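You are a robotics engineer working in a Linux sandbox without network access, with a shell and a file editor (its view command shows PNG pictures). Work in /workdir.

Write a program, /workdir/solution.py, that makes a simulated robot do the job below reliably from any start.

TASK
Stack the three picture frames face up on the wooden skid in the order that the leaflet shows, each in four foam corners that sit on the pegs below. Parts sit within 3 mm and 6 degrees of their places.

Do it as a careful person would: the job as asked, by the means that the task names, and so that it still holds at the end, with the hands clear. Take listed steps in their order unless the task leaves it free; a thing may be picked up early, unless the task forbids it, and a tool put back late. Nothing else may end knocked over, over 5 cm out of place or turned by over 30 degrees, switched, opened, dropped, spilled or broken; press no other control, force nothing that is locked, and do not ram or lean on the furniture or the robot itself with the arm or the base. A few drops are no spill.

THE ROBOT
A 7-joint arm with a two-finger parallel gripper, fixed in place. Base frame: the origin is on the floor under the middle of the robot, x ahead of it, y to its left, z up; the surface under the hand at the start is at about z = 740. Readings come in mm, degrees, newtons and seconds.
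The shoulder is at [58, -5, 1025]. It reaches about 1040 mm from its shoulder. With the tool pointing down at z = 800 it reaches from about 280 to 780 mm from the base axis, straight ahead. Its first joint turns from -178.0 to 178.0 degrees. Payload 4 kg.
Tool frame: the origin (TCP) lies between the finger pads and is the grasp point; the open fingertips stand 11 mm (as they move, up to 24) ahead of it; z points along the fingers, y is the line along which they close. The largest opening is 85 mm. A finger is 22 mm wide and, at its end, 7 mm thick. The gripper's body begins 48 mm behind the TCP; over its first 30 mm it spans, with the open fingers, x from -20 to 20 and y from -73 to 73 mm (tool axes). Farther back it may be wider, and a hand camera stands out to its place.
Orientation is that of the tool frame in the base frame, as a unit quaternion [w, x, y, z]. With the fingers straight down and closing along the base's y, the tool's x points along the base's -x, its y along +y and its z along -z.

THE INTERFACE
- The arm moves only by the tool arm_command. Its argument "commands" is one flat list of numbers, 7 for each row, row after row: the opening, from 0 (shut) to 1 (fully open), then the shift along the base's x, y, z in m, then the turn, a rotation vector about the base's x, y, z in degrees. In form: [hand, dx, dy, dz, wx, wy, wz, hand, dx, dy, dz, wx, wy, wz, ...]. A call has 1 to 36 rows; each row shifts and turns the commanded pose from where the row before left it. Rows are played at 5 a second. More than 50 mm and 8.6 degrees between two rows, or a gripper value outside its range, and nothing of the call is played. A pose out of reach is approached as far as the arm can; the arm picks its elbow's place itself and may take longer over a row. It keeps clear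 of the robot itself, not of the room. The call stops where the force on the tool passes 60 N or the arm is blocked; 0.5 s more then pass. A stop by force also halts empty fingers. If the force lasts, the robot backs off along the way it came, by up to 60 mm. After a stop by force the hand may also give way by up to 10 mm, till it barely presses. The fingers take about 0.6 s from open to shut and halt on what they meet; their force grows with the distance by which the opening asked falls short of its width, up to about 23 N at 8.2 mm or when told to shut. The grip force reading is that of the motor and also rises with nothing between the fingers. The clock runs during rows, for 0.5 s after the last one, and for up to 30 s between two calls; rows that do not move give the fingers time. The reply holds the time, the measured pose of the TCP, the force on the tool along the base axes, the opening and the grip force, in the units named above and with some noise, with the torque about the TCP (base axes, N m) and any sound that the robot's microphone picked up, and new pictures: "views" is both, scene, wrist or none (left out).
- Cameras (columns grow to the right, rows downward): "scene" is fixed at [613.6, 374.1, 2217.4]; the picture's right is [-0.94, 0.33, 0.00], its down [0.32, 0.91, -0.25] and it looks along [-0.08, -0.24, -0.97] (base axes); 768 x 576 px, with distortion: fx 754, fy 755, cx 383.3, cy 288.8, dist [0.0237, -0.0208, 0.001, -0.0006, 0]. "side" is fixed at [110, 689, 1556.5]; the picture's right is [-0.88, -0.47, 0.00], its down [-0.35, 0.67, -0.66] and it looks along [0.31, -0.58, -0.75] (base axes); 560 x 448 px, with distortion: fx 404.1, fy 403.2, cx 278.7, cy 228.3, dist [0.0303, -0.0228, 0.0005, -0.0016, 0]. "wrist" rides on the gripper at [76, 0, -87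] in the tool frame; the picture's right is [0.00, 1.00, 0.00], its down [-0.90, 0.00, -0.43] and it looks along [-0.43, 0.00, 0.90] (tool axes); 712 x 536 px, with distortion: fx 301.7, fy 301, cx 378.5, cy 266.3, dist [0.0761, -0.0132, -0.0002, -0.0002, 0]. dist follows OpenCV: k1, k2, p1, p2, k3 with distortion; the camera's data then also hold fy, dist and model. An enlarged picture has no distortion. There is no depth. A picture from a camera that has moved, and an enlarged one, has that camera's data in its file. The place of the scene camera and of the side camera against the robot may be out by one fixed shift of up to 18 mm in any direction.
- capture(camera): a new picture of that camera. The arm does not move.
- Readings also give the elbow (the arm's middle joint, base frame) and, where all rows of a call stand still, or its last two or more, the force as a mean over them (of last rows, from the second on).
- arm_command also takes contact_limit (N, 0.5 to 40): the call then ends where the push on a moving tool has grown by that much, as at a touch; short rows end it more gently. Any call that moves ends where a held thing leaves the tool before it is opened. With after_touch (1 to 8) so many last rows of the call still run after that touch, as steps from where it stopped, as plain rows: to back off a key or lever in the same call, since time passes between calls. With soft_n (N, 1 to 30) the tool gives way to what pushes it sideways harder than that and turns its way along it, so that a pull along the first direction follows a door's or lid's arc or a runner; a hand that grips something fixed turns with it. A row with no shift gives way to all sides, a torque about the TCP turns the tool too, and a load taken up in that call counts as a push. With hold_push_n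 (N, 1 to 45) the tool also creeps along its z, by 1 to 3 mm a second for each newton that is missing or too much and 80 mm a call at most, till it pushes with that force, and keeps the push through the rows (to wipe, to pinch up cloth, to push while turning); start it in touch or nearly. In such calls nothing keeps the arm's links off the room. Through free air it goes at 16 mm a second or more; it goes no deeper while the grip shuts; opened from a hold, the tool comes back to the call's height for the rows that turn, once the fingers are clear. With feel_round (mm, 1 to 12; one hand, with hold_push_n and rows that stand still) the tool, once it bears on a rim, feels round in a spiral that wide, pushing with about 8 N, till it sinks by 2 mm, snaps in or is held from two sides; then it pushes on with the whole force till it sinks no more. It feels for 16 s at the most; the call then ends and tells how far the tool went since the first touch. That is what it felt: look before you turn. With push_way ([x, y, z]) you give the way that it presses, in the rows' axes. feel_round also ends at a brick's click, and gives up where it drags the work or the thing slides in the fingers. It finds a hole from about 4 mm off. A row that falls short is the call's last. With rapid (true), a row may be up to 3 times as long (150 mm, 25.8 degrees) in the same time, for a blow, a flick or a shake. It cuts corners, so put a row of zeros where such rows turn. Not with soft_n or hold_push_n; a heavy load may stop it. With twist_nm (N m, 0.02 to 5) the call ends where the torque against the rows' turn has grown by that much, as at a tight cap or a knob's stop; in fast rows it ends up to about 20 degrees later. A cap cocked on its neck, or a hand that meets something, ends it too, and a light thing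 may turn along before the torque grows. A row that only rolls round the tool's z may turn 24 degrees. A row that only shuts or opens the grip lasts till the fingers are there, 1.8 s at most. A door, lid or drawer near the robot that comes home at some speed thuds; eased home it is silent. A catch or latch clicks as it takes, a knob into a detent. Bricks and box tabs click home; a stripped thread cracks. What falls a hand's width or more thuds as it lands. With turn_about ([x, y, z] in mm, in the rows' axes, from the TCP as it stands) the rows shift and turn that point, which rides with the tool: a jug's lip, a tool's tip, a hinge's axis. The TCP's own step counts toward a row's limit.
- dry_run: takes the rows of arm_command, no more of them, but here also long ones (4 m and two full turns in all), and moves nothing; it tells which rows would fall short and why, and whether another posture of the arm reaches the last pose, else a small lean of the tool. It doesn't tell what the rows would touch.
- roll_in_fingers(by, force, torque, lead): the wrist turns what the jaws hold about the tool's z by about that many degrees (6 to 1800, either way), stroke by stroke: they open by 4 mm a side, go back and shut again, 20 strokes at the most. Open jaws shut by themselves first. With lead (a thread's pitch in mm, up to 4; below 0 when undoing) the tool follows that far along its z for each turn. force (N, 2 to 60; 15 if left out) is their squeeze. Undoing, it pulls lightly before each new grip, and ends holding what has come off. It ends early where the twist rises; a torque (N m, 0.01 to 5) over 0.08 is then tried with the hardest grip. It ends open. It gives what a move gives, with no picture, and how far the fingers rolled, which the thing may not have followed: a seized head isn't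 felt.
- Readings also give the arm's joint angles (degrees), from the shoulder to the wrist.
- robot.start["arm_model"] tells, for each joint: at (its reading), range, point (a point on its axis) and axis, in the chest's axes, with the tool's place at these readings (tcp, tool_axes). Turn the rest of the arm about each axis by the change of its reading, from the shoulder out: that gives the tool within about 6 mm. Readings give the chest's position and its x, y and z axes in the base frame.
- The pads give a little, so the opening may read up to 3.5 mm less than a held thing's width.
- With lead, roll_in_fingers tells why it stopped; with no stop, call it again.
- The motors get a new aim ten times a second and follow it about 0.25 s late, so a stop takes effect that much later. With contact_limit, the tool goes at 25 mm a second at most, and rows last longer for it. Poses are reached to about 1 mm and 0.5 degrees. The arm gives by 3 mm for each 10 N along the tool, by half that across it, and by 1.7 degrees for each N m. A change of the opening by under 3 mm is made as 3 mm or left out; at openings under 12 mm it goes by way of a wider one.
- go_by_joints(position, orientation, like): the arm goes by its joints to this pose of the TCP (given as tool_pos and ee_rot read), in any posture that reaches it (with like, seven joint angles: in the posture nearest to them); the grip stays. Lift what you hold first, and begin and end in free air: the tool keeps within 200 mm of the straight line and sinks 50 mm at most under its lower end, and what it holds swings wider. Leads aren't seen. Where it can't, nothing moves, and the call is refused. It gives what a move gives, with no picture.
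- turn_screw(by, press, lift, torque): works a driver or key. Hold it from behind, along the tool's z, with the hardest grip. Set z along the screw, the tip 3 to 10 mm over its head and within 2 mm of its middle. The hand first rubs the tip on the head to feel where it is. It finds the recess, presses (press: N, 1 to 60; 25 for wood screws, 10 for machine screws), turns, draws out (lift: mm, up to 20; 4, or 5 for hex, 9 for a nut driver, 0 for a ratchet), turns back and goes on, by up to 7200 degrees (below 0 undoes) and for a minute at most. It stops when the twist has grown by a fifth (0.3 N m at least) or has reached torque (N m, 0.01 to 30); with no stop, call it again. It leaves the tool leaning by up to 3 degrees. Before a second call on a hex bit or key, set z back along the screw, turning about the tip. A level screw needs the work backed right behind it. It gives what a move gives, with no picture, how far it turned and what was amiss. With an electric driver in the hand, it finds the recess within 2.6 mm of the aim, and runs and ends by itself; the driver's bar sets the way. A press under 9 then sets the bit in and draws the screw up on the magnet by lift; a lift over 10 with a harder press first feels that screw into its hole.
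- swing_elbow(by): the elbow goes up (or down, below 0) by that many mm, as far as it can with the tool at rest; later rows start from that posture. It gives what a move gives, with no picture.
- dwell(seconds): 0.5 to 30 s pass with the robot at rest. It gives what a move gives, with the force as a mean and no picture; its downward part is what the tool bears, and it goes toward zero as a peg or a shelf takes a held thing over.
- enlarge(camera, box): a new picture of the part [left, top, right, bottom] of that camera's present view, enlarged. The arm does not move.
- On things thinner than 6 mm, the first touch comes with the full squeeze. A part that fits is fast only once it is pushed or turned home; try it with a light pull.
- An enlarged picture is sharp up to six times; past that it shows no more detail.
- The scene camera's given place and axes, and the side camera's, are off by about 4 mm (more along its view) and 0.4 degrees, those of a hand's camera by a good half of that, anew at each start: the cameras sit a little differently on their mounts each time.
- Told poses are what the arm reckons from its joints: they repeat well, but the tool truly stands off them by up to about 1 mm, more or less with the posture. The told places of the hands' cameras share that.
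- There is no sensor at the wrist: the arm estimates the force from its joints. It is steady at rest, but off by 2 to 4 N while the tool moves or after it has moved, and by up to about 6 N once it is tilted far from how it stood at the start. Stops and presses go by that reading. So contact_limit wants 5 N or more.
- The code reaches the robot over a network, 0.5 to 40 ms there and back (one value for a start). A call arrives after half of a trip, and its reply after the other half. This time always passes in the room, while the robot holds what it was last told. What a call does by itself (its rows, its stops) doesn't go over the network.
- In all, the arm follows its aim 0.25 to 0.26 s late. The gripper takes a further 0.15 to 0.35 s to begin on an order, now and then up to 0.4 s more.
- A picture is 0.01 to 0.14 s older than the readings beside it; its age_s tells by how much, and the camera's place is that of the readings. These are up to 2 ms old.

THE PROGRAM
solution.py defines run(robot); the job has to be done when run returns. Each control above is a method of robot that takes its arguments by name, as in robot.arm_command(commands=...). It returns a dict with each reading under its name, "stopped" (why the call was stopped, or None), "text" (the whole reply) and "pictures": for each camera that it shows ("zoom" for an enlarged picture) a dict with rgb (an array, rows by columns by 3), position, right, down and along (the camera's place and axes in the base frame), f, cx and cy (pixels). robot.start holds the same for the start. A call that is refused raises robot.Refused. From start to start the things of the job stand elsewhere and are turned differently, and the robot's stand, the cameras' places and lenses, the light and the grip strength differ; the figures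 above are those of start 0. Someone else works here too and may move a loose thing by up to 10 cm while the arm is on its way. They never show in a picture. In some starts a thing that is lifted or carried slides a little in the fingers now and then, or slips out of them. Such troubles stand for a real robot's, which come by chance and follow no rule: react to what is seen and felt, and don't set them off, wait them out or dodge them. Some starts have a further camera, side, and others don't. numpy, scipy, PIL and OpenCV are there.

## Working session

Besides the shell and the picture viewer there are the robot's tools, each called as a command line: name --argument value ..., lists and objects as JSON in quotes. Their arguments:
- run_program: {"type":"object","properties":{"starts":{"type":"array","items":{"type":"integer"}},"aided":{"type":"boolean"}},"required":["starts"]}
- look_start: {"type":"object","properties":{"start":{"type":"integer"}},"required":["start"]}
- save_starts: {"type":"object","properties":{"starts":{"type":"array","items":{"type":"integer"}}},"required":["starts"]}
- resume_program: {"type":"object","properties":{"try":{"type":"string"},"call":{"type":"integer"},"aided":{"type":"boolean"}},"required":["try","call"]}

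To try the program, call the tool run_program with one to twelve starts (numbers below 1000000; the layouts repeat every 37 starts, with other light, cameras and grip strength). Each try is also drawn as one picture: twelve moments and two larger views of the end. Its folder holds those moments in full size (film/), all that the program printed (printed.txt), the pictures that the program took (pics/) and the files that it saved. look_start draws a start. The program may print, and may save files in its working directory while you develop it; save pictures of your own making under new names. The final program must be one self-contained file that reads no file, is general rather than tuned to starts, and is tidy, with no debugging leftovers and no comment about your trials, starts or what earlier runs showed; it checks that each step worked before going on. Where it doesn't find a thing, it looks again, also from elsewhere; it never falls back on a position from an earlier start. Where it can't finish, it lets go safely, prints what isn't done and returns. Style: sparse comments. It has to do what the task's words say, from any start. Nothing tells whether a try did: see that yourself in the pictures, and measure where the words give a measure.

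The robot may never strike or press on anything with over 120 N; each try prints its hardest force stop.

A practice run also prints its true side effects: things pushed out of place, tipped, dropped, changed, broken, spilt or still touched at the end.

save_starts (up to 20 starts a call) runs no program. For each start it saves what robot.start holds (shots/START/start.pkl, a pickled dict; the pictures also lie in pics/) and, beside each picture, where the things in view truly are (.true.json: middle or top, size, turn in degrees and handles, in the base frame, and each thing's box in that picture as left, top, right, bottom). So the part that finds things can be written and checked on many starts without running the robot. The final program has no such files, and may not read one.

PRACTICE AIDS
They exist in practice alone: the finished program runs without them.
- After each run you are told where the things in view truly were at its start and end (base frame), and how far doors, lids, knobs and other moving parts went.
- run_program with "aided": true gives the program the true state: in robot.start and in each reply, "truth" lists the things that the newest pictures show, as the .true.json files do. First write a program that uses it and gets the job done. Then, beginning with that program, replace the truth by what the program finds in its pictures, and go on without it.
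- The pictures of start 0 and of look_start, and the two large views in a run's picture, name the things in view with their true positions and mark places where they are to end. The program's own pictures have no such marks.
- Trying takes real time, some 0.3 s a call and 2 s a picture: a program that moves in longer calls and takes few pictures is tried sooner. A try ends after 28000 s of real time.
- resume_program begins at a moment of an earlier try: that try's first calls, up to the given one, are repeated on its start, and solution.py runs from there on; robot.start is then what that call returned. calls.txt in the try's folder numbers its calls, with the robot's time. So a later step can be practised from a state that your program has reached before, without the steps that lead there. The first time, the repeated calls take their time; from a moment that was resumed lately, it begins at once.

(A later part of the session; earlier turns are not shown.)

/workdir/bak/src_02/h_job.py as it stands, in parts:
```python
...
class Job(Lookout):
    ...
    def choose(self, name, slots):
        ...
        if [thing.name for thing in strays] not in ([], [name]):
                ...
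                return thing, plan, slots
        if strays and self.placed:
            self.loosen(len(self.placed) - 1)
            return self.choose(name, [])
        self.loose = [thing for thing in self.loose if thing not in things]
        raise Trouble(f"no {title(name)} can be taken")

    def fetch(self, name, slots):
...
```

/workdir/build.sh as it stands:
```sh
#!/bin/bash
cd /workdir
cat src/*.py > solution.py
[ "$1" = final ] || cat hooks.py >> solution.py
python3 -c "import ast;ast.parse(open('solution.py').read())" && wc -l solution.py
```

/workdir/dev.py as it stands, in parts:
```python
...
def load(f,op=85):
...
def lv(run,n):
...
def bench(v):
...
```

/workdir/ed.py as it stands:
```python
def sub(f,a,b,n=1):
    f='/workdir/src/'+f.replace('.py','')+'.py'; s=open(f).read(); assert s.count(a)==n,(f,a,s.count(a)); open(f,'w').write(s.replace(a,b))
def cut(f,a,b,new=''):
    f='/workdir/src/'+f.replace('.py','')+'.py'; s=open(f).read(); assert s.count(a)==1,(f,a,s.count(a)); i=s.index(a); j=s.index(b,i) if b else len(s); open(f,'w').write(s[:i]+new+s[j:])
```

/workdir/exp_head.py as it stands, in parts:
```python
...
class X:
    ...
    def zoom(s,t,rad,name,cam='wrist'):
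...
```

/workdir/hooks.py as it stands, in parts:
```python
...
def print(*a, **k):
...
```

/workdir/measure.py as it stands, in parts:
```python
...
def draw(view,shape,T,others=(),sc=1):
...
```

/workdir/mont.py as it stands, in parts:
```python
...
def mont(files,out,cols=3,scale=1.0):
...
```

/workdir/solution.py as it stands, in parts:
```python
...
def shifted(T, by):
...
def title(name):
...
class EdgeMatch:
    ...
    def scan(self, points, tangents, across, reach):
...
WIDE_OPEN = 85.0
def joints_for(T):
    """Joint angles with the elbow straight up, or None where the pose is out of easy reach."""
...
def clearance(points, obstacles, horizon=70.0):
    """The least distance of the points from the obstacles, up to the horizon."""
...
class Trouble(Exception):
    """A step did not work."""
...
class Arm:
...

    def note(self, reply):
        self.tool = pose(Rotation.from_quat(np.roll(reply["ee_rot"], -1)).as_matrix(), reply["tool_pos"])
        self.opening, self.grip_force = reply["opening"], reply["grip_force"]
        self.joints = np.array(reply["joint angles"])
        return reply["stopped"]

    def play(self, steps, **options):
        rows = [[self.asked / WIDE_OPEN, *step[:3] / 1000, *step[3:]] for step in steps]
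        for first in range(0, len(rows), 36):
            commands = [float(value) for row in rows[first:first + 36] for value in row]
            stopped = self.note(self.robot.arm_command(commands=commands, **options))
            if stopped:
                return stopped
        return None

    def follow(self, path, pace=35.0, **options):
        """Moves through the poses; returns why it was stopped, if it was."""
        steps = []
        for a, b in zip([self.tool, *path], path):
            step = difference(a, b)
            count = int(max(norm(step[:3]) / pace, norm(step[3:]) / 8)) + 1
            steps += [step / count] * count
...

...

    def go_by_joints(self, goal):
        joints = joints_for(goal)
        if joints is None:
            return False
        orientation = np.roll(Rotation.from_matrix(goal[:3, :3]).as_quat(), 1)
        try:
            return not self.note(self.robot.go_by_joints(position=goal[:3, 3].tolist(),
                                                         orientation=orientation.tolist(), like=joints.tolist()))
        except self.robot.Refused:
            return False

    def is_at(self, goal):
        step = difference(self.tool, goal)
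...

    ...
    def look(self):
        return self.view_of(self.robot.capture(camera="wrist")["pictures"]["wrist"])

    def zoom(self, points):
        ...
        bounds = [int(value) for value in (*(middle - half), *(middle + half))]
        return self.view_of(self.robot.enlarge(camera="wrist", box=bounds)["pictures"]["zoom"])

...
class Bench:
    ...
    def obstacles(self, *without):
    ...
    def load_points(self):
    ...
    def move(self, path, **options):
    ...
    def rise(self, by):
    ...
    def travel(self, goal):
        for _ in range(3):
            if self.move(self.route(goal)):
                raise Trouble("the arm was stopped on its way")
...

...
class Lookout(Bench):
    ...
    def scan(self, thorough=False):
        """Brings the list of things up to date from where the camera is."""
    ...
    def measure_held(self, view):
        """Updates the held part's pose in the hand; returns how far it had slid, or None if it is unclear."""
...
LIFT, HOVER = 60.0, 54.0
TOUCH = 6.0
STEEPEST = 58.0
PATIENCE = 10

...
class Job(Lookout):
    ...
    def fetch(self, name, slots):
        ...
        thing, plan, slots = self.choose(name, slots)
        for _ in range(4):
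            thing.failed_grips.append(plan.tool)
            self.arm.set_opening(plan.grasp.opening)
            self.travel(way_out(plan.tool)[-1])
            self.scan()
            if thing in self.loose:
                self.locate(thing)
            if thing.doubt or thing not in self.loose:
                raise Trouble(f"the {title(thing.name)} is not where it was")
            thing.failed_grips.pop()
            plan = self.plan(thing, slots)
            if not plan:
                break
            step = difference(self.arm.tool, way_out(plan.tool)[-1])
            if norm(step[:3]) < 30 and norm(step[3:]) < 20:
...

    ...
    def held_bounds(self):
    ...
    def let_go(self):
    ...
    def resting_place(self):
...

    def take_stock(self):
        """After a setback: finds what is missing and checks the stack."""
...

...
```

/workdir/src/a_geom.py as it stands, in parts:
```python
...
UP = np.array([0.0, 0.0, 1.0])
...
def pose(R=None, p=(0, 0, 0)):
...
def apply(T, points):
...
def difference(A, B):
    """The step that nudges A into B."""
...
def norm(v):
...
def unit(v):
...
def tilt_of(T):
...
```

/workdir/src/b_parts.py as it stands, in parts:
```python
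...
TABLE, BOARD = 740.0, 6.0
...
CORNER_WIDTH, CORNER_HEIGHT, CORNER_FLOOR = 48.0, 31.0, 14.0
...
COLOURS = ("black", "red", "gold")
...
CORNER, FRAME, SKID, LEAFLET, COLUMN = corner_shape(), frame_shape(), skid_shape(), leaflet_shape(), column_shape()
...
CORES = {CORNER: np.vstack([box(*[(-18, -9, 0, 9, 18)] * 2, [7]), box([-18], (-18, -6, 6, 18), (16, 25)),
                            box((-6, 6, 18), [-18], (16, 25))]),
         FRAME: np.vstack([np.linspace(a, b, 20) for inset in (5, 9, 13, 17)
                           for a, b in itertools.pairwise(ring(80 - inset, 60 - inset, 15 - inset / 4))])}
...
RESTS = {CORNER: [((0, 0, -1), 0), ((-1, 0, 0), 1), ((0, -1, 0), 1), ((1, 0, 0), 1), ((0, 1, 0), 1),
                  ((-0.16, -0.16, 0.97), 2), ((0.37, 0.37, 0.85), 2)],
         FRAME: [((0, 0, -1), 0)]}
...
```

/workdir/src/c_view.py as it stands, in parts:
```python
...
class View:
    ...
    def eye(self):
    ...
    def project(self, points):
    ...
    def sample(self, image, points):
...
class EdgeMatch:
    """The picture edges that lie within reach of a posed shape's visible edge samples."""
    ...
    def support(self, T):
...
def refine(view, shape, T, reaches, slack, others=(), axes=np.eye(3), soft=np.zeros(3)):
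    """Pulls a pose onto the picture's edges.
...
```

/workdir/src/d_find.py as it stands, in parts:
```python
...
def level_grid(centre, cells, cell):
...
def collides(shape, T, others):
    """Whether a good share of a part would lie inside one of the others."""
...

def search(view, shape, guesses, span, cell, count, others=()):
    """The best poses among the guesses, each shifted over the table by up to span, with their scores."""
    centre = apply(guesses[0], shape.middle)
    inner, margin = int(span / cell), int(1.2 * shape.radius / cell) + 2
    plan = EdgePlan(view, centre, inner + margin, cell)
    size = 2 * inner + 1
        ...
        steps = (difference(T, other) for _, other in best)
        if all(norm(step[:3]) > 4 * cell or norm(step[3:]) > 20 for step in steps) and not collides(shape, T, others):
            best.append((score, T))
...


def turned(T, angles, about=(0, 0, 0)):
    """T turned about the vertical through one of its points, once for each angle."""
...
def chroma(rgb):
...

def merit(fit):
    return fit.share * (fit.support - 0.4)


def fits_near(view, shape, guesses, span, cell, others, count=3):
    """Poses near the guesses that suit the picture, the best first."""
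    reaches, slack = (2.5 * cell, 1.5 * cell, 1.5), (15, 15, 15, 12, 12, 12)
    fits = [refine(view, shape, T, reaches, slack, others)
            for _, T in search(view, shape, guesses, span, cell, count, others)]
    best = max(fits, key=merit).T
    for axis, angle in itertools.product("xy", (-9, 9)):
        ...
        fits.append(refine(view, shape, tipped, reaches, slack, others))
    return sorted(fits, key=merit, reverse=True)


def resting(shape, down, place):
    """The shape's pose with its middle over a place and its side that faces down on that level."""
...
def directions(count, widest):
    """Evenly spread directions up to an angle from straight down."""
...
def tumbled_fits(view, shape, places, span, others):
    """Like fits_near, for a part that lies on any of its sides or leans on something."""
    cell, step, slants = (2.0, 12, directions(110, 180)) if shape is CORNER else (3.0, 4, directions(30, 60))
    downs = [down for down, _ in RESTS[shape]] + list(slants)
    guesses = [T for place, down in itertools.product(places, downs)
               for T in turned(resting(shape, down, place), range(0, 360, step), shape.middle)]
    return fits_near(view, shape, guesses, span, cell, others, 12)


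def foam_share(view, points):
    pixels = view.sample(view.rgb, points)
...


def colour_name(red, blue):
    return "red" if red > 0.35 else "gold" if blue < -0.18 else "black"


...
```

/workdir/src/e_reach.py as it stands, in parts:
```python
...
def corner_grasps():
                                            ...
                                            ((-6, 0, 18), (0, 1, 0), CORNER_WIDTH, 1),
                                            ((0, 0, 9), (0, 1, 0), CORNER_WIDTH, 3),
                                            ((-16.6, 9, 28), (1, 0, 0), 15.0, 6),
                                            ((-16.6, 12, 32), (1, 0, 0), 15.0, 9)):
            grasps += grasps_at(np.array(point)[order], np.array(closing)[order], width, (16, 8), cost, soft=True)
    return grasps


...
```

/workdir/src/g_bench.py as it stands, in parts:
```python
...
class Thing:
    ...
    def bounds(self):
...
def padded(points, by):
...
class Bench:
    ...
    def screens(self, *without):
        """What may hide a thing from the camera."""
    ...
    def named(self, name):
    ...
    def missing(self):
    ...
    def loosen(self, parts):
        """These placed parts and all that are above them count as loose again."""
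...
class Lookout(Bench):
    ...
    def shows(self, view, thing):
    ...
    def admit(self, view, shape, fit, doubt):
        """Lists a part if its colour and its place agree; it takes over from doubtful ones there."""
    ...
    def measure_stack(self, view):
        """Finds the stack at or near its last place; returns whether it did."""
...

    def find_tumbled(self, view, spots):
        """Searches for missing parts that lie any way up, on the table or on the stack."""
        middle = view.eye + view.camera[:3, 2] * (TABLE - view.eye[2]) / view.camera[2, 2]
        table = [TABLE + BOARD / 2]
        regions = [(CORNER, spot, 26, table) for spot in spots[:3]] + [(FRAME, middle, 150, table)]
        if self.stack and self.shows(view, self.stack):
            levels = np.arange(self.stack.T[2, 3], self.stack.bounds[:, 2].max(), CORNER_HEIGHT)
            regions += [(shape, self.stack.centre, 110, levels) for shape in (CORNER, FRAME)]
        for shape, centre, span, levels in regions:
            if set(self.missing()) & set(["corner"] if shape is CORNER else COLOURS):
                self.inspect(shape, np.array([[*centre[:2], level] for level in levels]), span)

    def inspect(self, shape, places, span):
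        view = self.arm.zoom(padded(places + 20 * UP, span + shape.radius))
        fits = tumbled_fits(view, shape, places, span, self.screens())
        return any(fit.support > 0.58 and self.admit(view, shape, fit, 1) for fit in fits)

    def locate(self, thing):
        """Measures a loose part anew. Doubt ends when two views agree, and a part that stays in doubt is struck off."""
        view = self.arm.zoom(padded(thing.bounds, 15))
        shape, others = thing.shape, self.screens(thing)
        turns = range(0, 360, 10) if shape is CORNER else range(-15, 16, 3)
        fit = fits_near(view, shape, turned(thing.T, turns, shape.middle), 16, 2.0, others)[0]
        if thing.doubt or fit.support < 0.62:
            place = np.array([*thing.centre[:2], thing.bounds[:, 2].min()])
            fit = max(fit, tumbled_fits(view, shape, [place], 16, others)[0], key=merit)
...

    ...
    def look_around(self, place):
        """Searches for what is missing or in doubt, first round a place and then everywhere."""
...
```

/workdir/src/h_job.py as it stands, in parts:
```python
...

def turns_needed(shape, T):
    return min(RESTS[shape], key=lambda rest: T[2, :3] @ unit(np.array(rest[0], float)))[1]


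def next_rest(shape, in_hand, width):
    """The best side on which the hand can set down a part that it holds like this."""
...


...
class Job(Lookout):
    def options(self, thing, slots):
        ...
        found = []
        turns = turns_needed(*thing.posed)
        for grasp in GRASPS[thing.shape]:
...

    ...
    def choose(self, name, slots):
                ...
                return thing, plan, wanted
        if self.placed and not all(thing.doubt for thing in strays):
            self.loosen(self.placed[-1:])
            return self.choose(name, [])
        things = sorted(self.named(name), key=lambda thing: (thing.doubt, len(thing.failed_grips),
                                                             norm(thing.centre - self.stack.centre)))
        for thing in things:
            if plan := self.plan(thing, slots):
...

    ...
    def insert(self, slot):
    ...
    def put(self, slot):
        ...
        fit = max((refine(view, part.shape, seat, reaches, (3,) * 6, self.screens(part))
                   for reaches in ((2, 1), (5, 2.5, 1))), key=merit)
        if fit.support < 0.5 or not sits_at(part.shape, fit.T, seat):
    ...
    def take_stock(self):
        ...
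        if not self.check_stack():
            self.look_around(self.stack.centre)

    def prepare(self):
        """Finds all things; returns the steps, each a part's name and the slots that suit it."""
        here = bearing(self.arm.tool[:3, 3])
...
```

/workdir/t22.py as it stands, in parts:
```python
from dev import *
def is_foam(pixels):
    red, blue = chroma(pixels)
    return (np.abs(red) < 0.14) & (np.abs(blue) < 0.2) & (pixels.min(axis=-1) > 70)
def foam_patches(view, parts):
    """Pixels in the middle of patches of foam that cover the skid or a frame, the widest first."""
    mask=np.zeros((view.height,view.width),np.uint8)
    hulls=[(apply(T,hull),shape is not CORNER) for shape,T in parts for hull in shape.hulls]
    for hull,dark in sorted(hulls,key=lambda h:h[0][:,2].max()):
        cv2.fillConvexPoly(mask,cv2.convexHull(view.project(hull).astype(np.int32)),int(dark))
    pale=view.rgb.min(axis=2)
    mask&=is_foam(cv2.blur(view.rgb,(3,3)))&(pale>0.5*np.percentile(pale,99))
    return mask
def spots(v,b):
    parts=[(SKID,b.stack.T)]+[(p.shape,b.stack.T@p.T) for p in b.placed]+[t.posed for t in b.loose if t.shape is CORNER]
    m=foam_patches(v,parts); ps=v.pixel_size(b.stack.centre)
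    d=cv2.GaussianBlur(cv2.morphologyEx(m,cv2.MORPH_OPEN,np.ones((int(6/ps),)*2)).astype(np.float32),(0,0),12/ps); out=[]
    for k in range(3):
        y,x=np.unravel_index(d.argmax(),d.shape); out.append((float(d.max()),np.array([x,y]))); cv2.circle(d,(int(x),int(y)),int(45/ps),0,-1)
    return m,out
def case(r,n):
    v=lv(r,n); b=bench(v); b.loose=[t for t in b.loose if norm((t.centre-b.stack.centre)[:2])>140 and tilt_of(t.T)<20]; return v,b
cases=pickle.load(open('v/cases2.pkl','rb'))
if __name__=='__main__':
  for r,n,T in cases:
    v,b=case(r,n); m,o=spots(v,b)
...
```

```bash
cd /workdir; python3 - <<'E'
from ed import *
sub('d_find','''    centre = apply(guesses[0], shape.middle)
    inner, margin = int(span / cell), int(1.2 * shape.radius / cell) + 2
''','''    middles = np.array([apply(T, shape.middle) for T in guesses])
    centre = middles.mean(axis=0)
    inner, margin = int(span / cell), int((1.2 * shape.radius + np.abs(middles - centre)[:, :2].max()) / cell) + 2
''')
E
cat > t23.py <<'E'
from t22 import *
import multiprocessing as mp
def sight(v,px,z):
    g=level_grid(v.eye,200,2.0).reshape(-1,3)+UP*z
    return g[norm(v.project(g)-px).argmin()]
def one(c):
    r,n,T=c
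    v,b=case(r,n); m,o=spots(v,b)
    if o[0][0]<.4: return None
    levels=np.arange(b.stack.T[2,3],b.stack.bounds[:,2].max(),CORNER_HEIGHT)
    places=[sight(v,o[0][1],z+25)-25*UP for z in levels]
    t=time.time(); fits=tumbled_fits(v,CORNER,places,22,b.screens())
    s=f'{r[-2:]} {n} {time.time()-t:.0f}s true tilt {tilt_of(T):.0f} '+' | '.join(f'{f.support:.2f} {f.share:.2f} t{tilt_of(f.T):.0f} {apply(f.T,CORNER.middle)-apply(T,CORNER.middle)} {int(collides(CORNER,f.T,b.screens()))}' for f in fits[:2])
    p=v.project(apply(T,CORNER.middle)).astype(int); im=draw(v,CORNER,fits[0].T,b.screens(),sc=2,r=1.5); im=np.pad(im,((150,150),(150,150),(0,0))); im=im[2*p[1]:2*p[1]+300,2*p[0]:2*p[0]+300].copy(); cv2.putText(im,f'{r[-2:]} {n}',(5,20),0,.7,(255,0,255),2)
    return s,im
np.set_printoptions(precision=0)
with mp.Pool(2) as P: R=[x for x in P.map(one,cases) if x]
for s,_ in R: print(s)
mont([im for _,im in R],'v/a.png',7,.75)
E
time OMP_NUM_THREADS=1 python3 t23.py
```

```text
37 49 15s true tilt 1 0.84 0.57 t1 [0. 0. 0.] 0 | 0.84 0.57 t1 [0. 0. 0.] 0
37 122 25s true tilt 18 0.72 0.53 t18 [-0.  0.  0.] 0 | 0.73 0.53 t18 [0. 0. 0.] 0
37 127 27s true tilt 18 0.74 0.65 t18 [0. 0. 0.] 0 | 0.74 0.65 t18 [0. 0. 0.] 0
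37 176 24s true tilt 18 0.66 0.60 t18 [-0.  0.  0.] 0 | 0.65 0.60 t18 [-0.  0.  0.] 0
38 111 17s true tilt 90 0.63 0.46 t90 [0. 0. 1.] 0 | 0.63 0.46 t90 [0. 0. 1.] 0
38 134 27s true tilt 88 0.84 0.44 t88 [ 1. -0.  2.] 0 | 0.84 0.44 t88 [ 1. -0.  2.] 0
39 94 26s true tilt 147 0.80 0.65 t147 [ 0. -0. -0.] 0 | 0.80 0.65 t147 [ 0. -0. -0.] 0
41 87 27s true tilt 1 0.56 0.54 t6 [ 0.  2. -3.] 0 | 0.56 0.53 t6 [ 0.  2. -3.] 0
41 181 36s true tilt 91 0.54 0.67 t97 [-8. 10. 55.] 0 | 0.54 0.67 t97 [-6.  9. 58.] 0
41 184 37s true tilt 91 0.57 0.65 t98 [-0.  0.  4.] 0 | 0.57 0.65 t97 [-0.  1.  3.] 0
41 188 36s true tilt 90 0.64 0.38 t99 [-6. -1.  7.] 0 | 0.58 0.50 t99 [-7. -2. 13.] 0
41 194 35s true tilt 84 0.58 0.51 t90 [-2.  2.  3.] 0 | 0.58 0.51 t90 [-2.  2.  3.] 0
41 220 40s true tilt 90 0.60 0.38 t59 [16. 10. 88.] 0 | 0.56 0.39 t59 [10. 10. 77.] 0
41 225 40s true tilt 90 0.52 0.62 t75 [ 35. -40.  95.] 0 | 0.51 0.62 t75 [ 35. -41.  99.] 0
41 233 37s true tilt 90 0.67 0.58 t90 [0. 0. 2.] 0 | 0.67 0.58 t90 [0. 0. 1.] 0
41 238 38s true tilt 90 0.51 0.48 t170 [-15.  -2.  92.] 0 | 0.50 0.46 t170 [-15.  -2.  92.] 0
43 57 19s true tilt 9 0.60 0.48 t173 [-1. -0.  0.] 0 | 0.60 0.48 t173 [-1. -0.  0.] 0
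43 65 18s true tilt 9 0.67 0.62 t9 [-0. -0.  0.] 0 | 0.67 0.62 t9 [-0. -0.  0.] 0
44 163 39s true tilt 2 0.65 0.69 t2 [0. 0. 0.] 0 | 0.65 0.69 t2 [0. 0. 0.] 0
real	4m55.865s
user	8m35.510s
sys	0m0.629s
```

View /workdir/v/a.png

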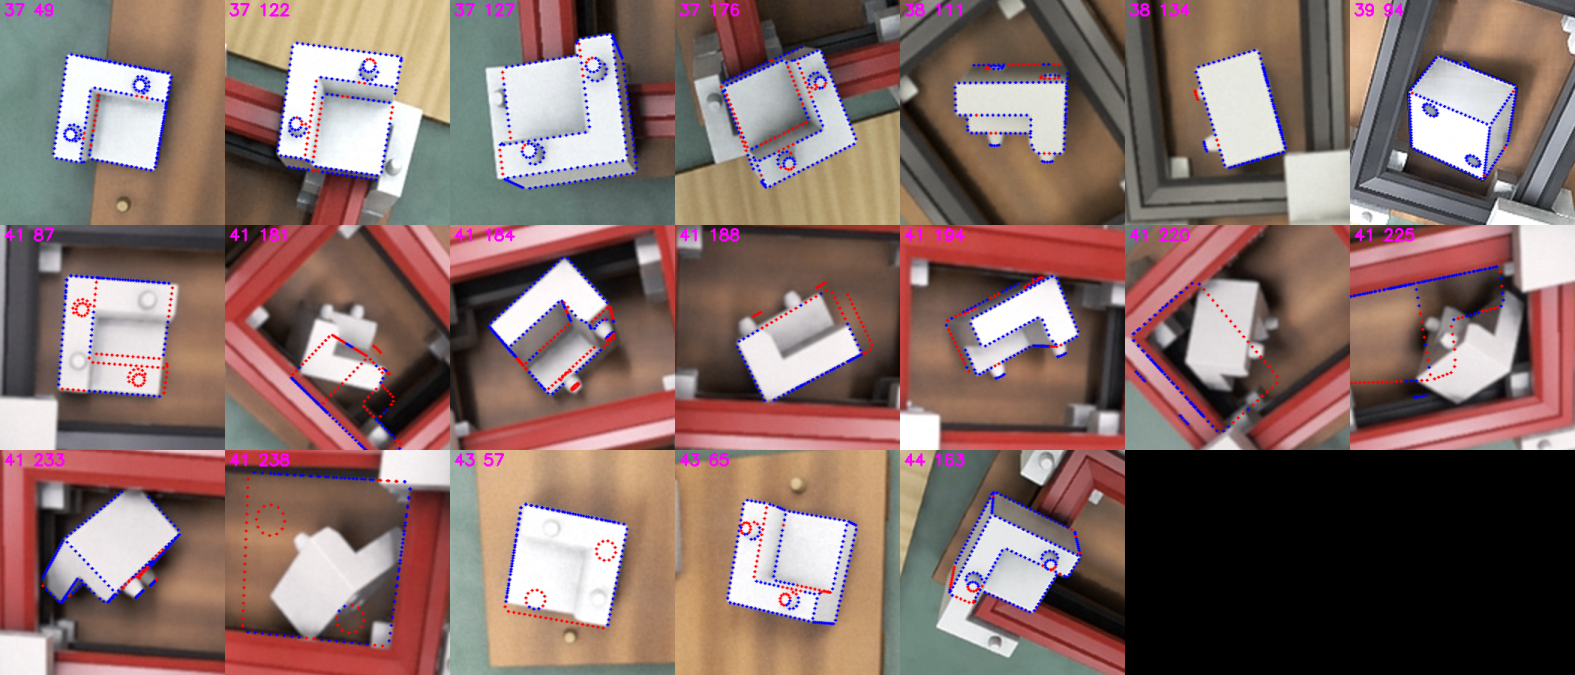

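```bash
cd /workdir; cp -r src bak/src_04; python3 - <<'E'
from ed import *
# colour test in the search
sub('d_find','def search(view, shape, guesses, span, cell, count, others=()):','def search(view, shape, guesses, span, cell, count, is_possible=lambda T: True):')
sub('d_find','for step in steps) and not collides(shape, T, others):','for step in steps) and is_possible(T):')
sub('d_find','''    reaches, slack = (2.5 * cell, 1.5 * cell, 1.5), (15, 15, 15, 12, 12, 12)
    fits = [refine(view, shape, T, reaches, slack, others)
            for _, T in search(view, shape, guesses, span, cell, count, others)]
''','''    def is_possible(T):
        return (shape is FRAME or foam_share(view, apply(T, CORES[shape])) > 0.6) and not collides(shape, T, others)

    reaches, slack = (2.5 * cell, 1.5 * cell, 1.5), (15, 15, 15, 12, 12, 12)
    fits = [refine(view, shape, T, reaches, slack, others)
            for _, T in search(view, shape, guesses, span, cell, count, is_possible)]
''')
cut('d_find','def foam_share','def colour_name','''def is_foam(pixels):
    red, blue = chroma(pixels)
    return (np.abs(red) < 0.14) & (np.abs(blue) < 0.2) & (pixels.min(axis=-1) > 70)


def foam_share(view, points):
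    return is_foam(view.sample(view.rgb, points)).mean()


def foam_patch(view, parts, centre):
    """A point in line with foam that shows where the skid or a frame should, if there is any."""
    mask = np.zeros((view.height, view.width), np.uint8)
    hulls = [(apply(T, hull), shape is not CORNER) for shape, T in parts for hull in shape.hulls]
    for hull, is_dark in sorted(hulls, key=lambda item: item[0][:, 2].max()):
        cv2.fillConvexPoly(mask, cv2.convexHull(view.project(hull).astype(np.int32)), int(is_dark))
    pale = view.rgb.min(axis=2)
    mask &= is_foam(view.rgb) & (pale > 0.5 * np.percentile(pale, 99))
    grid = level_grid(centre, 90, 2.0) + UP * centre[2]
    plan = cv2.morphologyEx(view.sample(mask.astype(np.float32), grid), cv2.MORPH_OPEN, np.ones((3, 3)))
    cover = cv2.GaussianBlur(plan, (0, 0), 6)
    return grid.reshape(-1, 3)[cover.argmax()] if cover.max() > 0.4 else None


''')
cut('g_bench','    def find_tumbled','    def locate','''    def find_tumbled(self, view, spots):
        """Searches for missing parts that lie any way up, on the stack or on the table."""
        middle = view.eye + view.camera[:3, 2] * (TABLE - view.eye[2]) / view.camera[2, 2]
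        table = np.array([TABLE + BOARD / 2])
        regions = [(CORNER, spot, 26, table) for spot in spots[:3]] + [(FRAME, middle, 150, table)]
        if self.stack and self.shows(view, self.stack) and self.measure_stack(view):
            levels = np.arange(self.stack.T[2, 3], self.stack.bounds[:, 2].max(), CORNER_HEIGHT)
            parts = [(SKID, self.stack.T), *((part.shape, self.stack.T @ part.T) for part in self.placed),
                     *(thing.posed for thing in self.named("corner") if not thing.doubt)]
            patch = foam_patch(view, parts, self.stack.centre)
            if patch is not None:
                regions.insert(0, (CORNER, patch, 22, levels))
            regions.append((FRAME, self.stack.centre, 110, levels))
        for shape, point, span, levels in regions:
            if set(self.missing()) & set(["corner"] if shape is CORNER else COLOURS):
                sight = (point - view.eye) / (point - view.eye)[2]
                self.inspect(shape, view.eye + np.outer(levels + 20 - view.eye[2], sight) - 20 * UP, span)

    def inspect(self, shape, places, span):
        view = self.arm.zoom(padded(places + 20 * UP, span + shape.radius))
        fits = tumbled_fits(view, shape, places, span, self.screens())
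        least = 0.5 if len(places) > 1 and shape is CORNER else 0.58
        return any(fit.support > least and self.admit(view, shape, fit, 1) for fit in fits)

''')
# shallow grasps
sub('e_reach','''                                            ((0, 0, 9), (0, 1, 0), CORNER_WIDTH, 3),
''','''                                            ((0, 0, 9), (0, 1, 0), CORNER_WIDTH, 3),
                                            ((-14, 0, 5), (0, 1, 0), CORNER_WIDTH, 4),
                                            ((-14, 0, 26), (0, 1, 0), CORNER_WIDTH, 5),
                                            ((13, 0, 7), (0, 1, 0), CORNER_WIDTH, 7),
''')
sub('h_job','''        if self.placed and not all(thing.doubt for thing in strays):
            self.loosen(self.placed[-1:])
            return self.choose(name, [])
        things = sorted(self.named(name), key=lambda thing: (thing.doubt, len(thing.failed_grips),
                                                             norm(thing.centre - self.stack.centre)))
''','''        if strays and self.placed:
            self.loosen(self.placed[-1:])
            return self.choose(name, [])
        things = strays or sorted(self.named(name), key=lambda thing: (thing.doubt, len(thing.failed_grips),
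                                                                       norm(thing.centre - self.stack.centre)))
''')
sub('h_job','''            self.look_around(self.stack.centre)

''','''            self.look_around(self.stack.centre)
        self.loose = [thing for thing in self.loose if not thing.doubt or thing.name in self.missing()]

''')
E
cat > t23.py <<'E'
from dev import *
import multiprocessing as mp
def case(r,n):
    v=lv(r,n); b=bench(v); b.loose=[t for t in b.loose if norm((t.centre-b.stack.centre)[:2])>140 and tilt_of(t.T)<20]; return v,b
cases=pickle.load(open('v/cases2.pkl','rb'))
def one(c):
    r,n,T=c
    v,b=case(r,n); b.loose=[]; t=time.time()
    b.missing=lambda: ['corner']; b.shows=lambda *a: True
    b.find_tumbled(v,[])
    s=f'{r[-2:]} {n} {time.time()-t:.0f}s true tilt {tilt_of(T):.0f} '+' | '.join(f'{EdgeMatch(v,CORNER,f.T,1.5,b.screens()).support(f.T):.2f} t{tilt_of(f.T):.0f} {apply(f.T,CORNER.middle)-apply(T,CORNER.middle)}' for f in b.loose)
    p=v.project(apply(T,CORNER.middle)).astype(int); im=draw(v,CORNER,b.loose[0].T if b.loose else pose(),b.screens(),sc=2,r=1.5); im=np.pad(im,((150,150),(150,150),(0,0))); im=im[2*p[1]:2*p[1]+300,2*p[0]:2*p[0]+300].copy(); cv2.putText(im,f'{r[-2:]} {n}',(5,20),0,.7,(255,0,255),2)
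    return s,im
np.set_printoptions(precision=0)
with mp.Pool(2) as P: R=[x for x in P.map(one,cases) if x]
for s,_ in R: print(s)
mont([im for _,im in R],'v/a.png',7,.75)
E
time OMP_NUM_THREADS=1 python3 t23.py
```

```text
37 49 19s true tilt 1 0.84 t1 [0. 0. 0.]
37 122 30s true tilt 18 0.72 t18 [-0.  0.  0.]
37 127 28s true tilt 18 0.74 t18 [0. 0. 0.]
37 131 3s true tilt 18 
37 176 30s true tilt 18 0.65 t18 [-0.  0.  0.]
38 111 18s true tilt 90 0.64 t79 [ 1. -4.  2.]
38 134 24s true tilt 88 0.84 t88 [ 1. -0.  2.]
39 94 23s true tilt 147 0.80 t147 [ 0. -0. -0.]
41 87 20s true tilt 1 0.56 t6 [ 0.  2. -3.]
41 181 35s true tilt 91 0.62 t107 [-5.  6. -4.]
41 184 34s true tilt 91 0.57 t98 [-0.  0.  4.]
41 188 35s true tilt 90 0.73 t100 [-2.  3.  1.]
41 194 34s true tilt 84 0.55 t90 [-2.  2.  2.]
41 220 33s true tilt 90 0.59 t94 [27. 14. 91.]
41 225 35s true tilt 90 0.54 t90 [ 1. -2.  4.]
41 233 34s true tilt 90 0.67 t90 [0. 0. 1.]
41 238 35s true tilt 90 
43 57 20s true tilt 9 0.64 t9 [-0.  0.  1.]
43 65 17s true tilt 9 0.67 t9 [-0. -0.  0.]
44 163 40s true tilt 2 0.65 t2 [0. 0. 0.]
real	4m40.908s
user	8m50.551s
sys	0m1.902s
```

View /workdir/v/a.png

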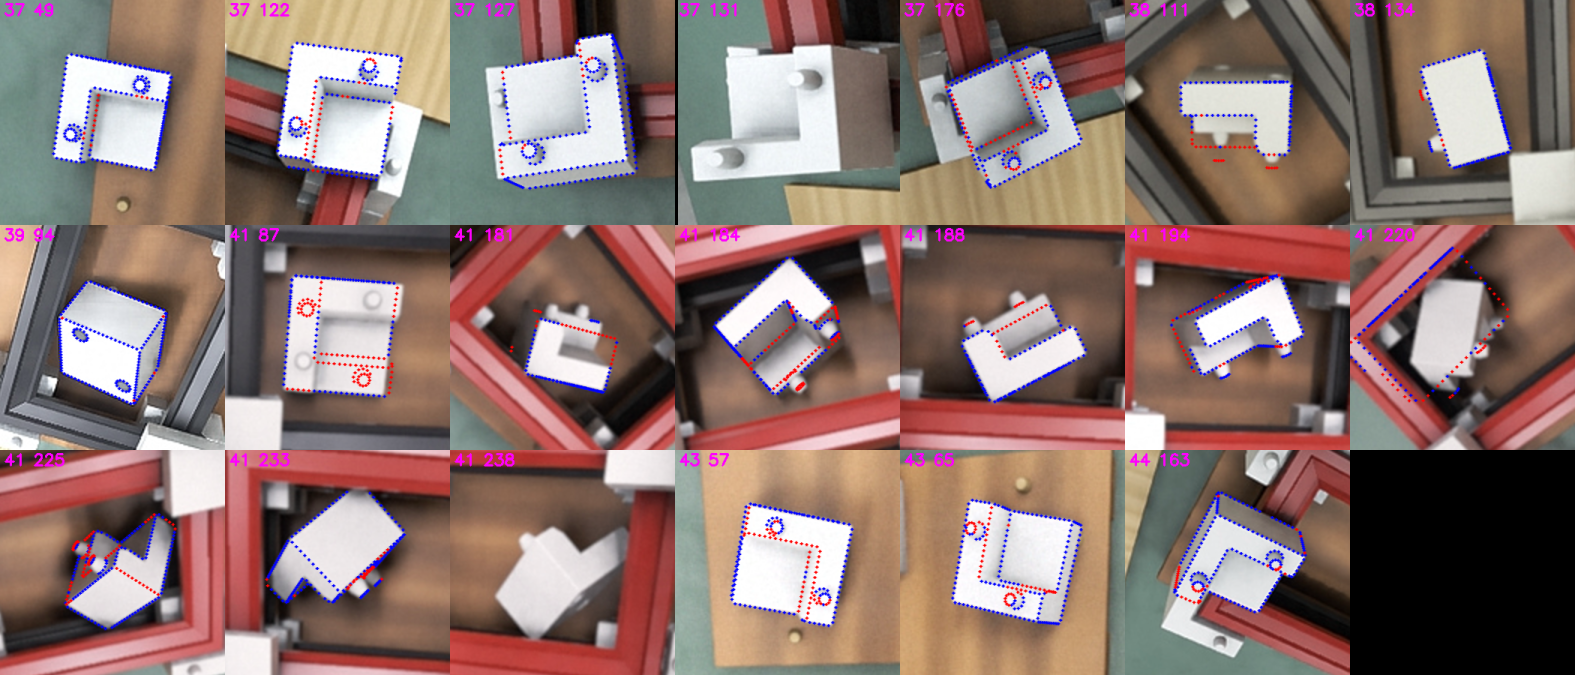

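```bash
cd /workdir; cat > t24.py <<'E'
from dev import *
cases=pickle.load(open('v/cases2.pkl','rb')); ims=[]
for r,n,T in cases:
    if n not in (111,181,184,188,194,87): continue
    v=lv(r,n); b=bench(v); b.loose=[]; c=apply(T,CORNER.middle); place=np.r_[c[:2],b.stack.T[2,3]]
    G=[X for d,_ in RESTS[CORNER] for X in turned(resting(CORNER,d,place),range(0,360,4),CORNER.middle)]
    S=search(v,CORNER,G,16,2.0,6)
    fs=[refine(v,CORNER,X,(4,2.5,1.5),(10,10,1,.5,.5,8),b.screens()) for _,X in S]
    f=max(fs,key=merit); g=refine(v,CORNER,f.T,(5,3,1.5),(15,15,15,12,12,12),b.screens())
    print(n,[round(float(s),2) for s,_ in S],[round(x.support,2) for x in fs],'best',round(f.support,2),round(f.share,2),'free',round(g.support,2),round(g.share,2),difference(f.T,g.T))
    p=v.project(c).astype(int); im=draw(v,CORNER,f.T,b.screens(),sc=4,r=1.5); im=np.pad(im,((220,220),(220,220),(0,0))); im=im[4*p[1]:4*p[1]+440,4*p[0]:4*p[0]+440].copy(); cv2.putText(im,f'{r[-2:]} {n}',(5,20),0,.7,(255,0,255),2); ims.append(im)
mont(ims,'v/a.png',3,1)
E
python3 t24.py
```

```text
111 [0.6, 0.6, 0.56, 0.53, 0.52, 0.5] [0.48, 0.61, 0.43, 0.41, 0.43, 0.48] best 0.61 0.46 free 0.63 0.46 [ 0.05  0.48  2.22 -0.16  0.33  0.03]
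87 [0.77, 0.7, 0.66, 0.63, 0.61, 0.61] [0.71, 0.49, 0.41, 0.4, 0.49, 0.42] best 0.71 0.51 free 0.74 0.51 [ 0.28 -0.22  0.36 -0.51 -0.77 -0.06]
181 [0.49, 0.49, 0.43, 0.41, 0.39, 0.38] [0.11, 0.45, 0.2, 0.29, 0.16, 0.2] best 0.45 0.59 free 0.56 0.55 [1.78 0.23 5.73 1.24 1.18 0.21]
184 [0.6, 0.59, 0.59, 0.58, 0.58, 0.5] [0.48, 0.45, 0.44, 0.42, 0.39, 0.38] best 0.48 0.72 free 0.53 0.72 [ 1.17 -2.02  6.51  1.26  0.43 -0.55]
188 [0.59, 0.52, 0.5, 0.48, 0.47, 0.46] [0.65, 0.38, 0.45, 0.47, 0.39, 0.44] best 0.65 0.45 free 0.73 0.45 [ 0.58 -0.04  4.92  0.07  0.79  0.2 ]
194 [0.61, 0.52, 0.5, 0.49, 0.45, 0.44] [0.52, 0.38, 0.29, 0.29, 0.38, 0.37] best 0.52 0.52 free 0.58 0.51 [-1.63 -0.13  4.68  0.26 -0.39  0.31]
```

View /workdir/v/a.png

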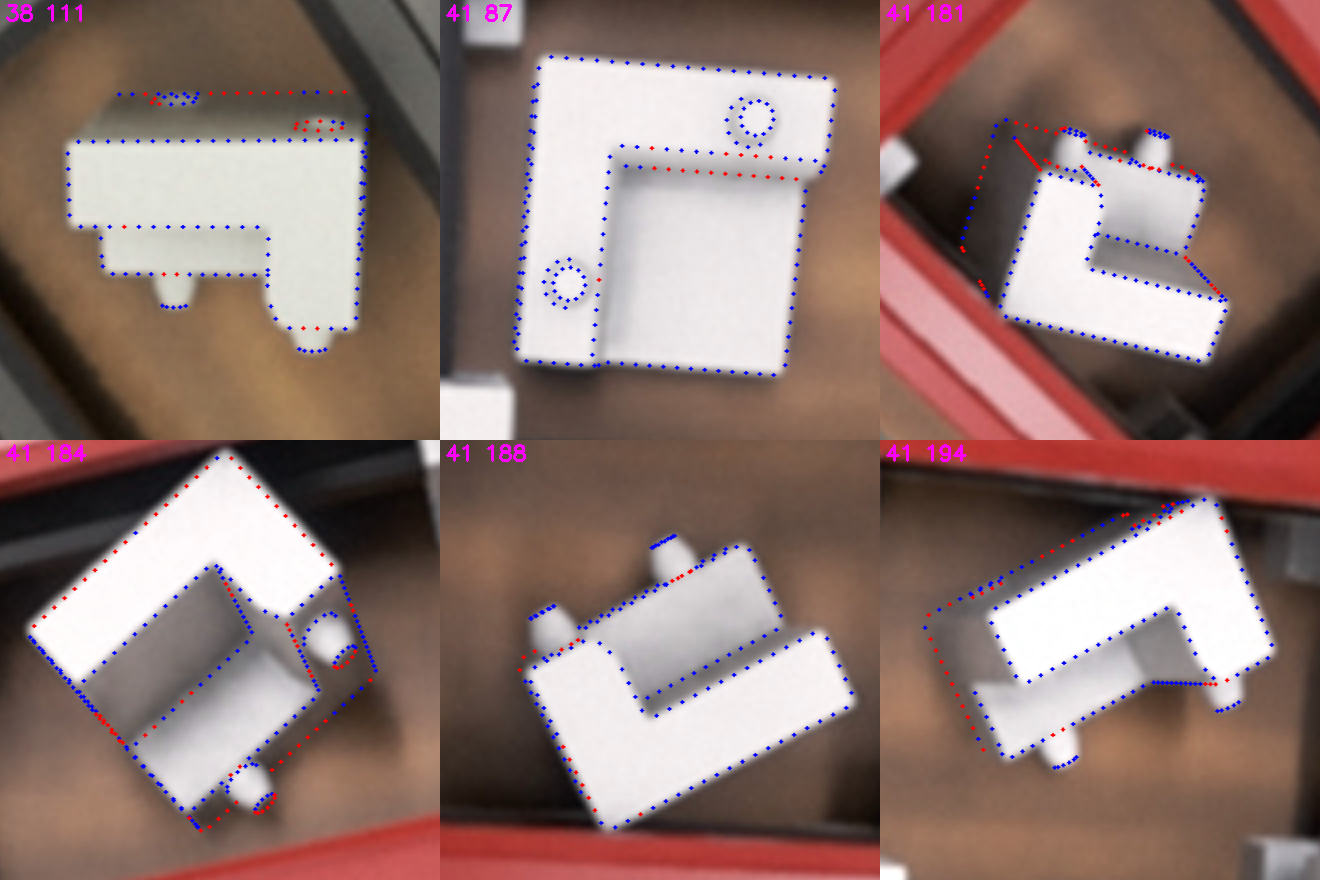

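```bash
cd /workdir; python3 - <<'E'
from ed import *
cut('d_find','def merit','def fits_near','''def nearest_rest(shape, T):
    """How far a part leans from lying on a side, and the turns that would bring it upright from that side."""
    return min((np.degrees(np.arccos(np.clip(-T[2, :3] @ unit(np.array(down, float)), -1, 1))), turns)
               for down, turns in RESTS[shape])


def merit(fit):
    """Ranks fits; those that lie on a side are likelier than those that lean."""
    return fit.share * (fit.support - 0.4 + 0.08 * (nearest_rest(CORNER, fit.T)[0] < 4))


''')
sub('d_find','''    return sorted(fits, key=merit, reverse=True)


def resting''','''    return sorted([fit for fit in fits if is_possible(fit.T)] or fits, key=merit, reverse=True)


def resting''')
cut('d_find','''    cell, step, slants =''','''

def is_foam''','''    cell, step, slants = (2.0, 12, directions(110, 180)) if shape is CORNER else (3.0, 4, directions(30, 60))
    fits = []
    for downs, angles in (([down for down, _ in RESTS[shape]], range(0, 360, 4)), (slants, range(0, 360, step))):
        guesses = [T for place, down in itertools.product(places, downs)
                   for T in turned(resting(shape, down, place), angles, shape.middle)]
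        fits += fits_near(view, shape, guesses, span, cell, others, 8)
    return sorted(fits, key=merit, reverse=True)
''')
cut('h_job','def turns_needed','def next_rest')
sub('h_job','turns = turns_needed(*thing.posed)','turns = nearest_rest(*thing.posed)[1]')
sub('h_job','for reaches in ((2, 1), (5, 2.5, 1))), key=merit)','for reaches in ((2, 1), (5, 2.5, 1))), key=lambda fit: fit.support)')
E
time OMP_NUM_THREADS=1 python3 t23.py
```

```text
37 49 13s true tilt 1 0.84 t1 [0. 0. 0.]
37 122 26s true tilt 18 0.72 t18 [-0.  0.  0.]
37 127 26s true tilt 18 0.74 t18 [0. 0. 0.]
37 131 3s true tilt 18 
37 176 24s true tilt 18 0.65 t18 [-0.  0.  0.]
38 111 19s true tilt 90 0.62 t90 [0. 0. 1.]
38 134 27s true tilt 88 0.84 t88 [ 1. -0.  2.]
39 94 24s true tilt 147 0.80 t147 [ 0. -0. -0.]
41 87 19s true tilt 1 0.74 t1 [ 0.  0. -1.]
41 181 34s true tilt 91 0.57 t92 [1. 0. 3.]
41 184 36s true tilt 91 0.53 t91 [ 1. -1.  3.]
41 188 42s true tilt 90 0.73 t90 [ 0. -0.  1.]
41 194 36s true tilt 84 0.55 t90 [-2.  2.  2.]
41 220 37s true tilt 90 0.54 t86 [19. 24. 57.]
41 225 37s true tilt 90 
41 233 31s true tilt 90 0.67 t90 [0. 0. 1.]
41 238 44s true tilt 90 
43 57 19s true tilt 9 0.57 t3 [1. 1. 8.]
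43 65 19s true tilt 9 0.67 t9 [-0. -0.  0.]
44 163 40s true tilt 2 0.65 t2 [0. 0. 0.]
real	4m45.686s
user	9m0.854s
sys	0m1.610s
```

```bash
cd /workdir; python3 - <<'E'
from ed import *
cut('h_job','''        for _ in range(3):
            tool = self.resting_place()''','''    def take_stock''','''        for _ in range(4):
            tool = self.resting_place()
            self.travel(shifted(tool, LIFT * UP))
            self.scan()
            slid = self.measure_held(self.arm.zoom(padded(self.held_bounds(), 8))) or 0
            if slid < 4 and clearance(apply(tool, self.load_points()), self.obstacles()) > 8:
                self.move([shifted(tool, -8 * UP)], pace=5, contact_limit=TOUCH)
                if (self.arm.tool - tool)[2, 3] < 15:
                    self.let_go()
                    return
                self.rise(LIFT)
        raise Trouble(f"the {title(self.held.name)} cannot be put down")

''')
cut('f_arm','    def note','    def follow','''    def note(self, reply):
        self.tool = pose(Rotation.from_quat(np.roll(reply["ee_rot"], -1)).as_matrix(), reply["tool_pos"])
        self.opening, self.grip_force = reply["opening"], reply["grip_force"]
        self.joints = np.array(reply["joint angles"])
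        return reply["stopped"]

    def call(self, control, **arguments):
        try:
            return getattr(self.robot, control)(**arguments)
        except self.robot.Refused as refusal:
            raise Trouble(f"{control} was refused ({refusal})") from refusal

    def play(self, steps, **options):
        rows = [[self.asked / WIDE_OPEN, *step[:3] / 1000, *step[3:]] for step in steps]
        for first in range(0, len(rows), 36):
            commands = [float(value) for row in rows[first:first + 36] for value in row]
            if stopped := self.note(self.call("arm_command", commands=commands, **options)):
                return stopped
        return None

''')
cut('f_arm','    def go_by_joints','    def is_at','''    def go_by_joints(self, goal):
        """Goes to the goal with the elbow up, where the arm can."""
        joints = joints_for(goal)
        orientation = np.roll(Rotation.from_matrix(goal[:3, :3]).as_quat(), 1)
        if joints is not None:
            with contextlib.suppress(Trouble):
                self.note(self.call("go_by_joints", position=goal[:3, 3].tolist(), orientation=orientation.tolist(),
                                    like=joints.tolist()))

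''')
sub('f_arm','self.robot.capture(camera="wrist")["pictures"]["wrist"])','self.call("capture", camera="wrist")["pictures"]["wrist"])')
sub('f_arm','self.robot.enlarge(camera="wrist", box=bounds)','self.call("enlarge", camera="wrist", box=bounds)')
sub('h_job','PATIENCE = 10','PATIENCE = 8')
E
grep -n "go_by_joints" src/*.py; ./build.sh; cat inj_drop.py >> solution.py; python3 -m pyflakes solution.py 2>&1 | head; awk 'length>120' src/*.py
```

```text
src/f_arm.py:67:    def go_by_joints(self, goal):
src/f_arm.py:73:                self.note(self.call("go_by_joints", position=goal[:3, 3].tolist(), orientation=orientation.tolist(),
src/g_bench.py:161:            self.arm.go_by_joints(self.arm.tool)
src/h_job.py:271:        self.arm.go_by_joints(self.arm.viewpoint(at_bearing(here, 480, TABLE), at_bearing(here, 480, 1150), here + 90))
1816 solution.py
python3.13: No module named pyflakes
                fit = refine(view, part.shape, seat, (4, 2, 1.5), (3, 3, 1.5, 2, 2, 4), self.screens(self.stack) + others)
```

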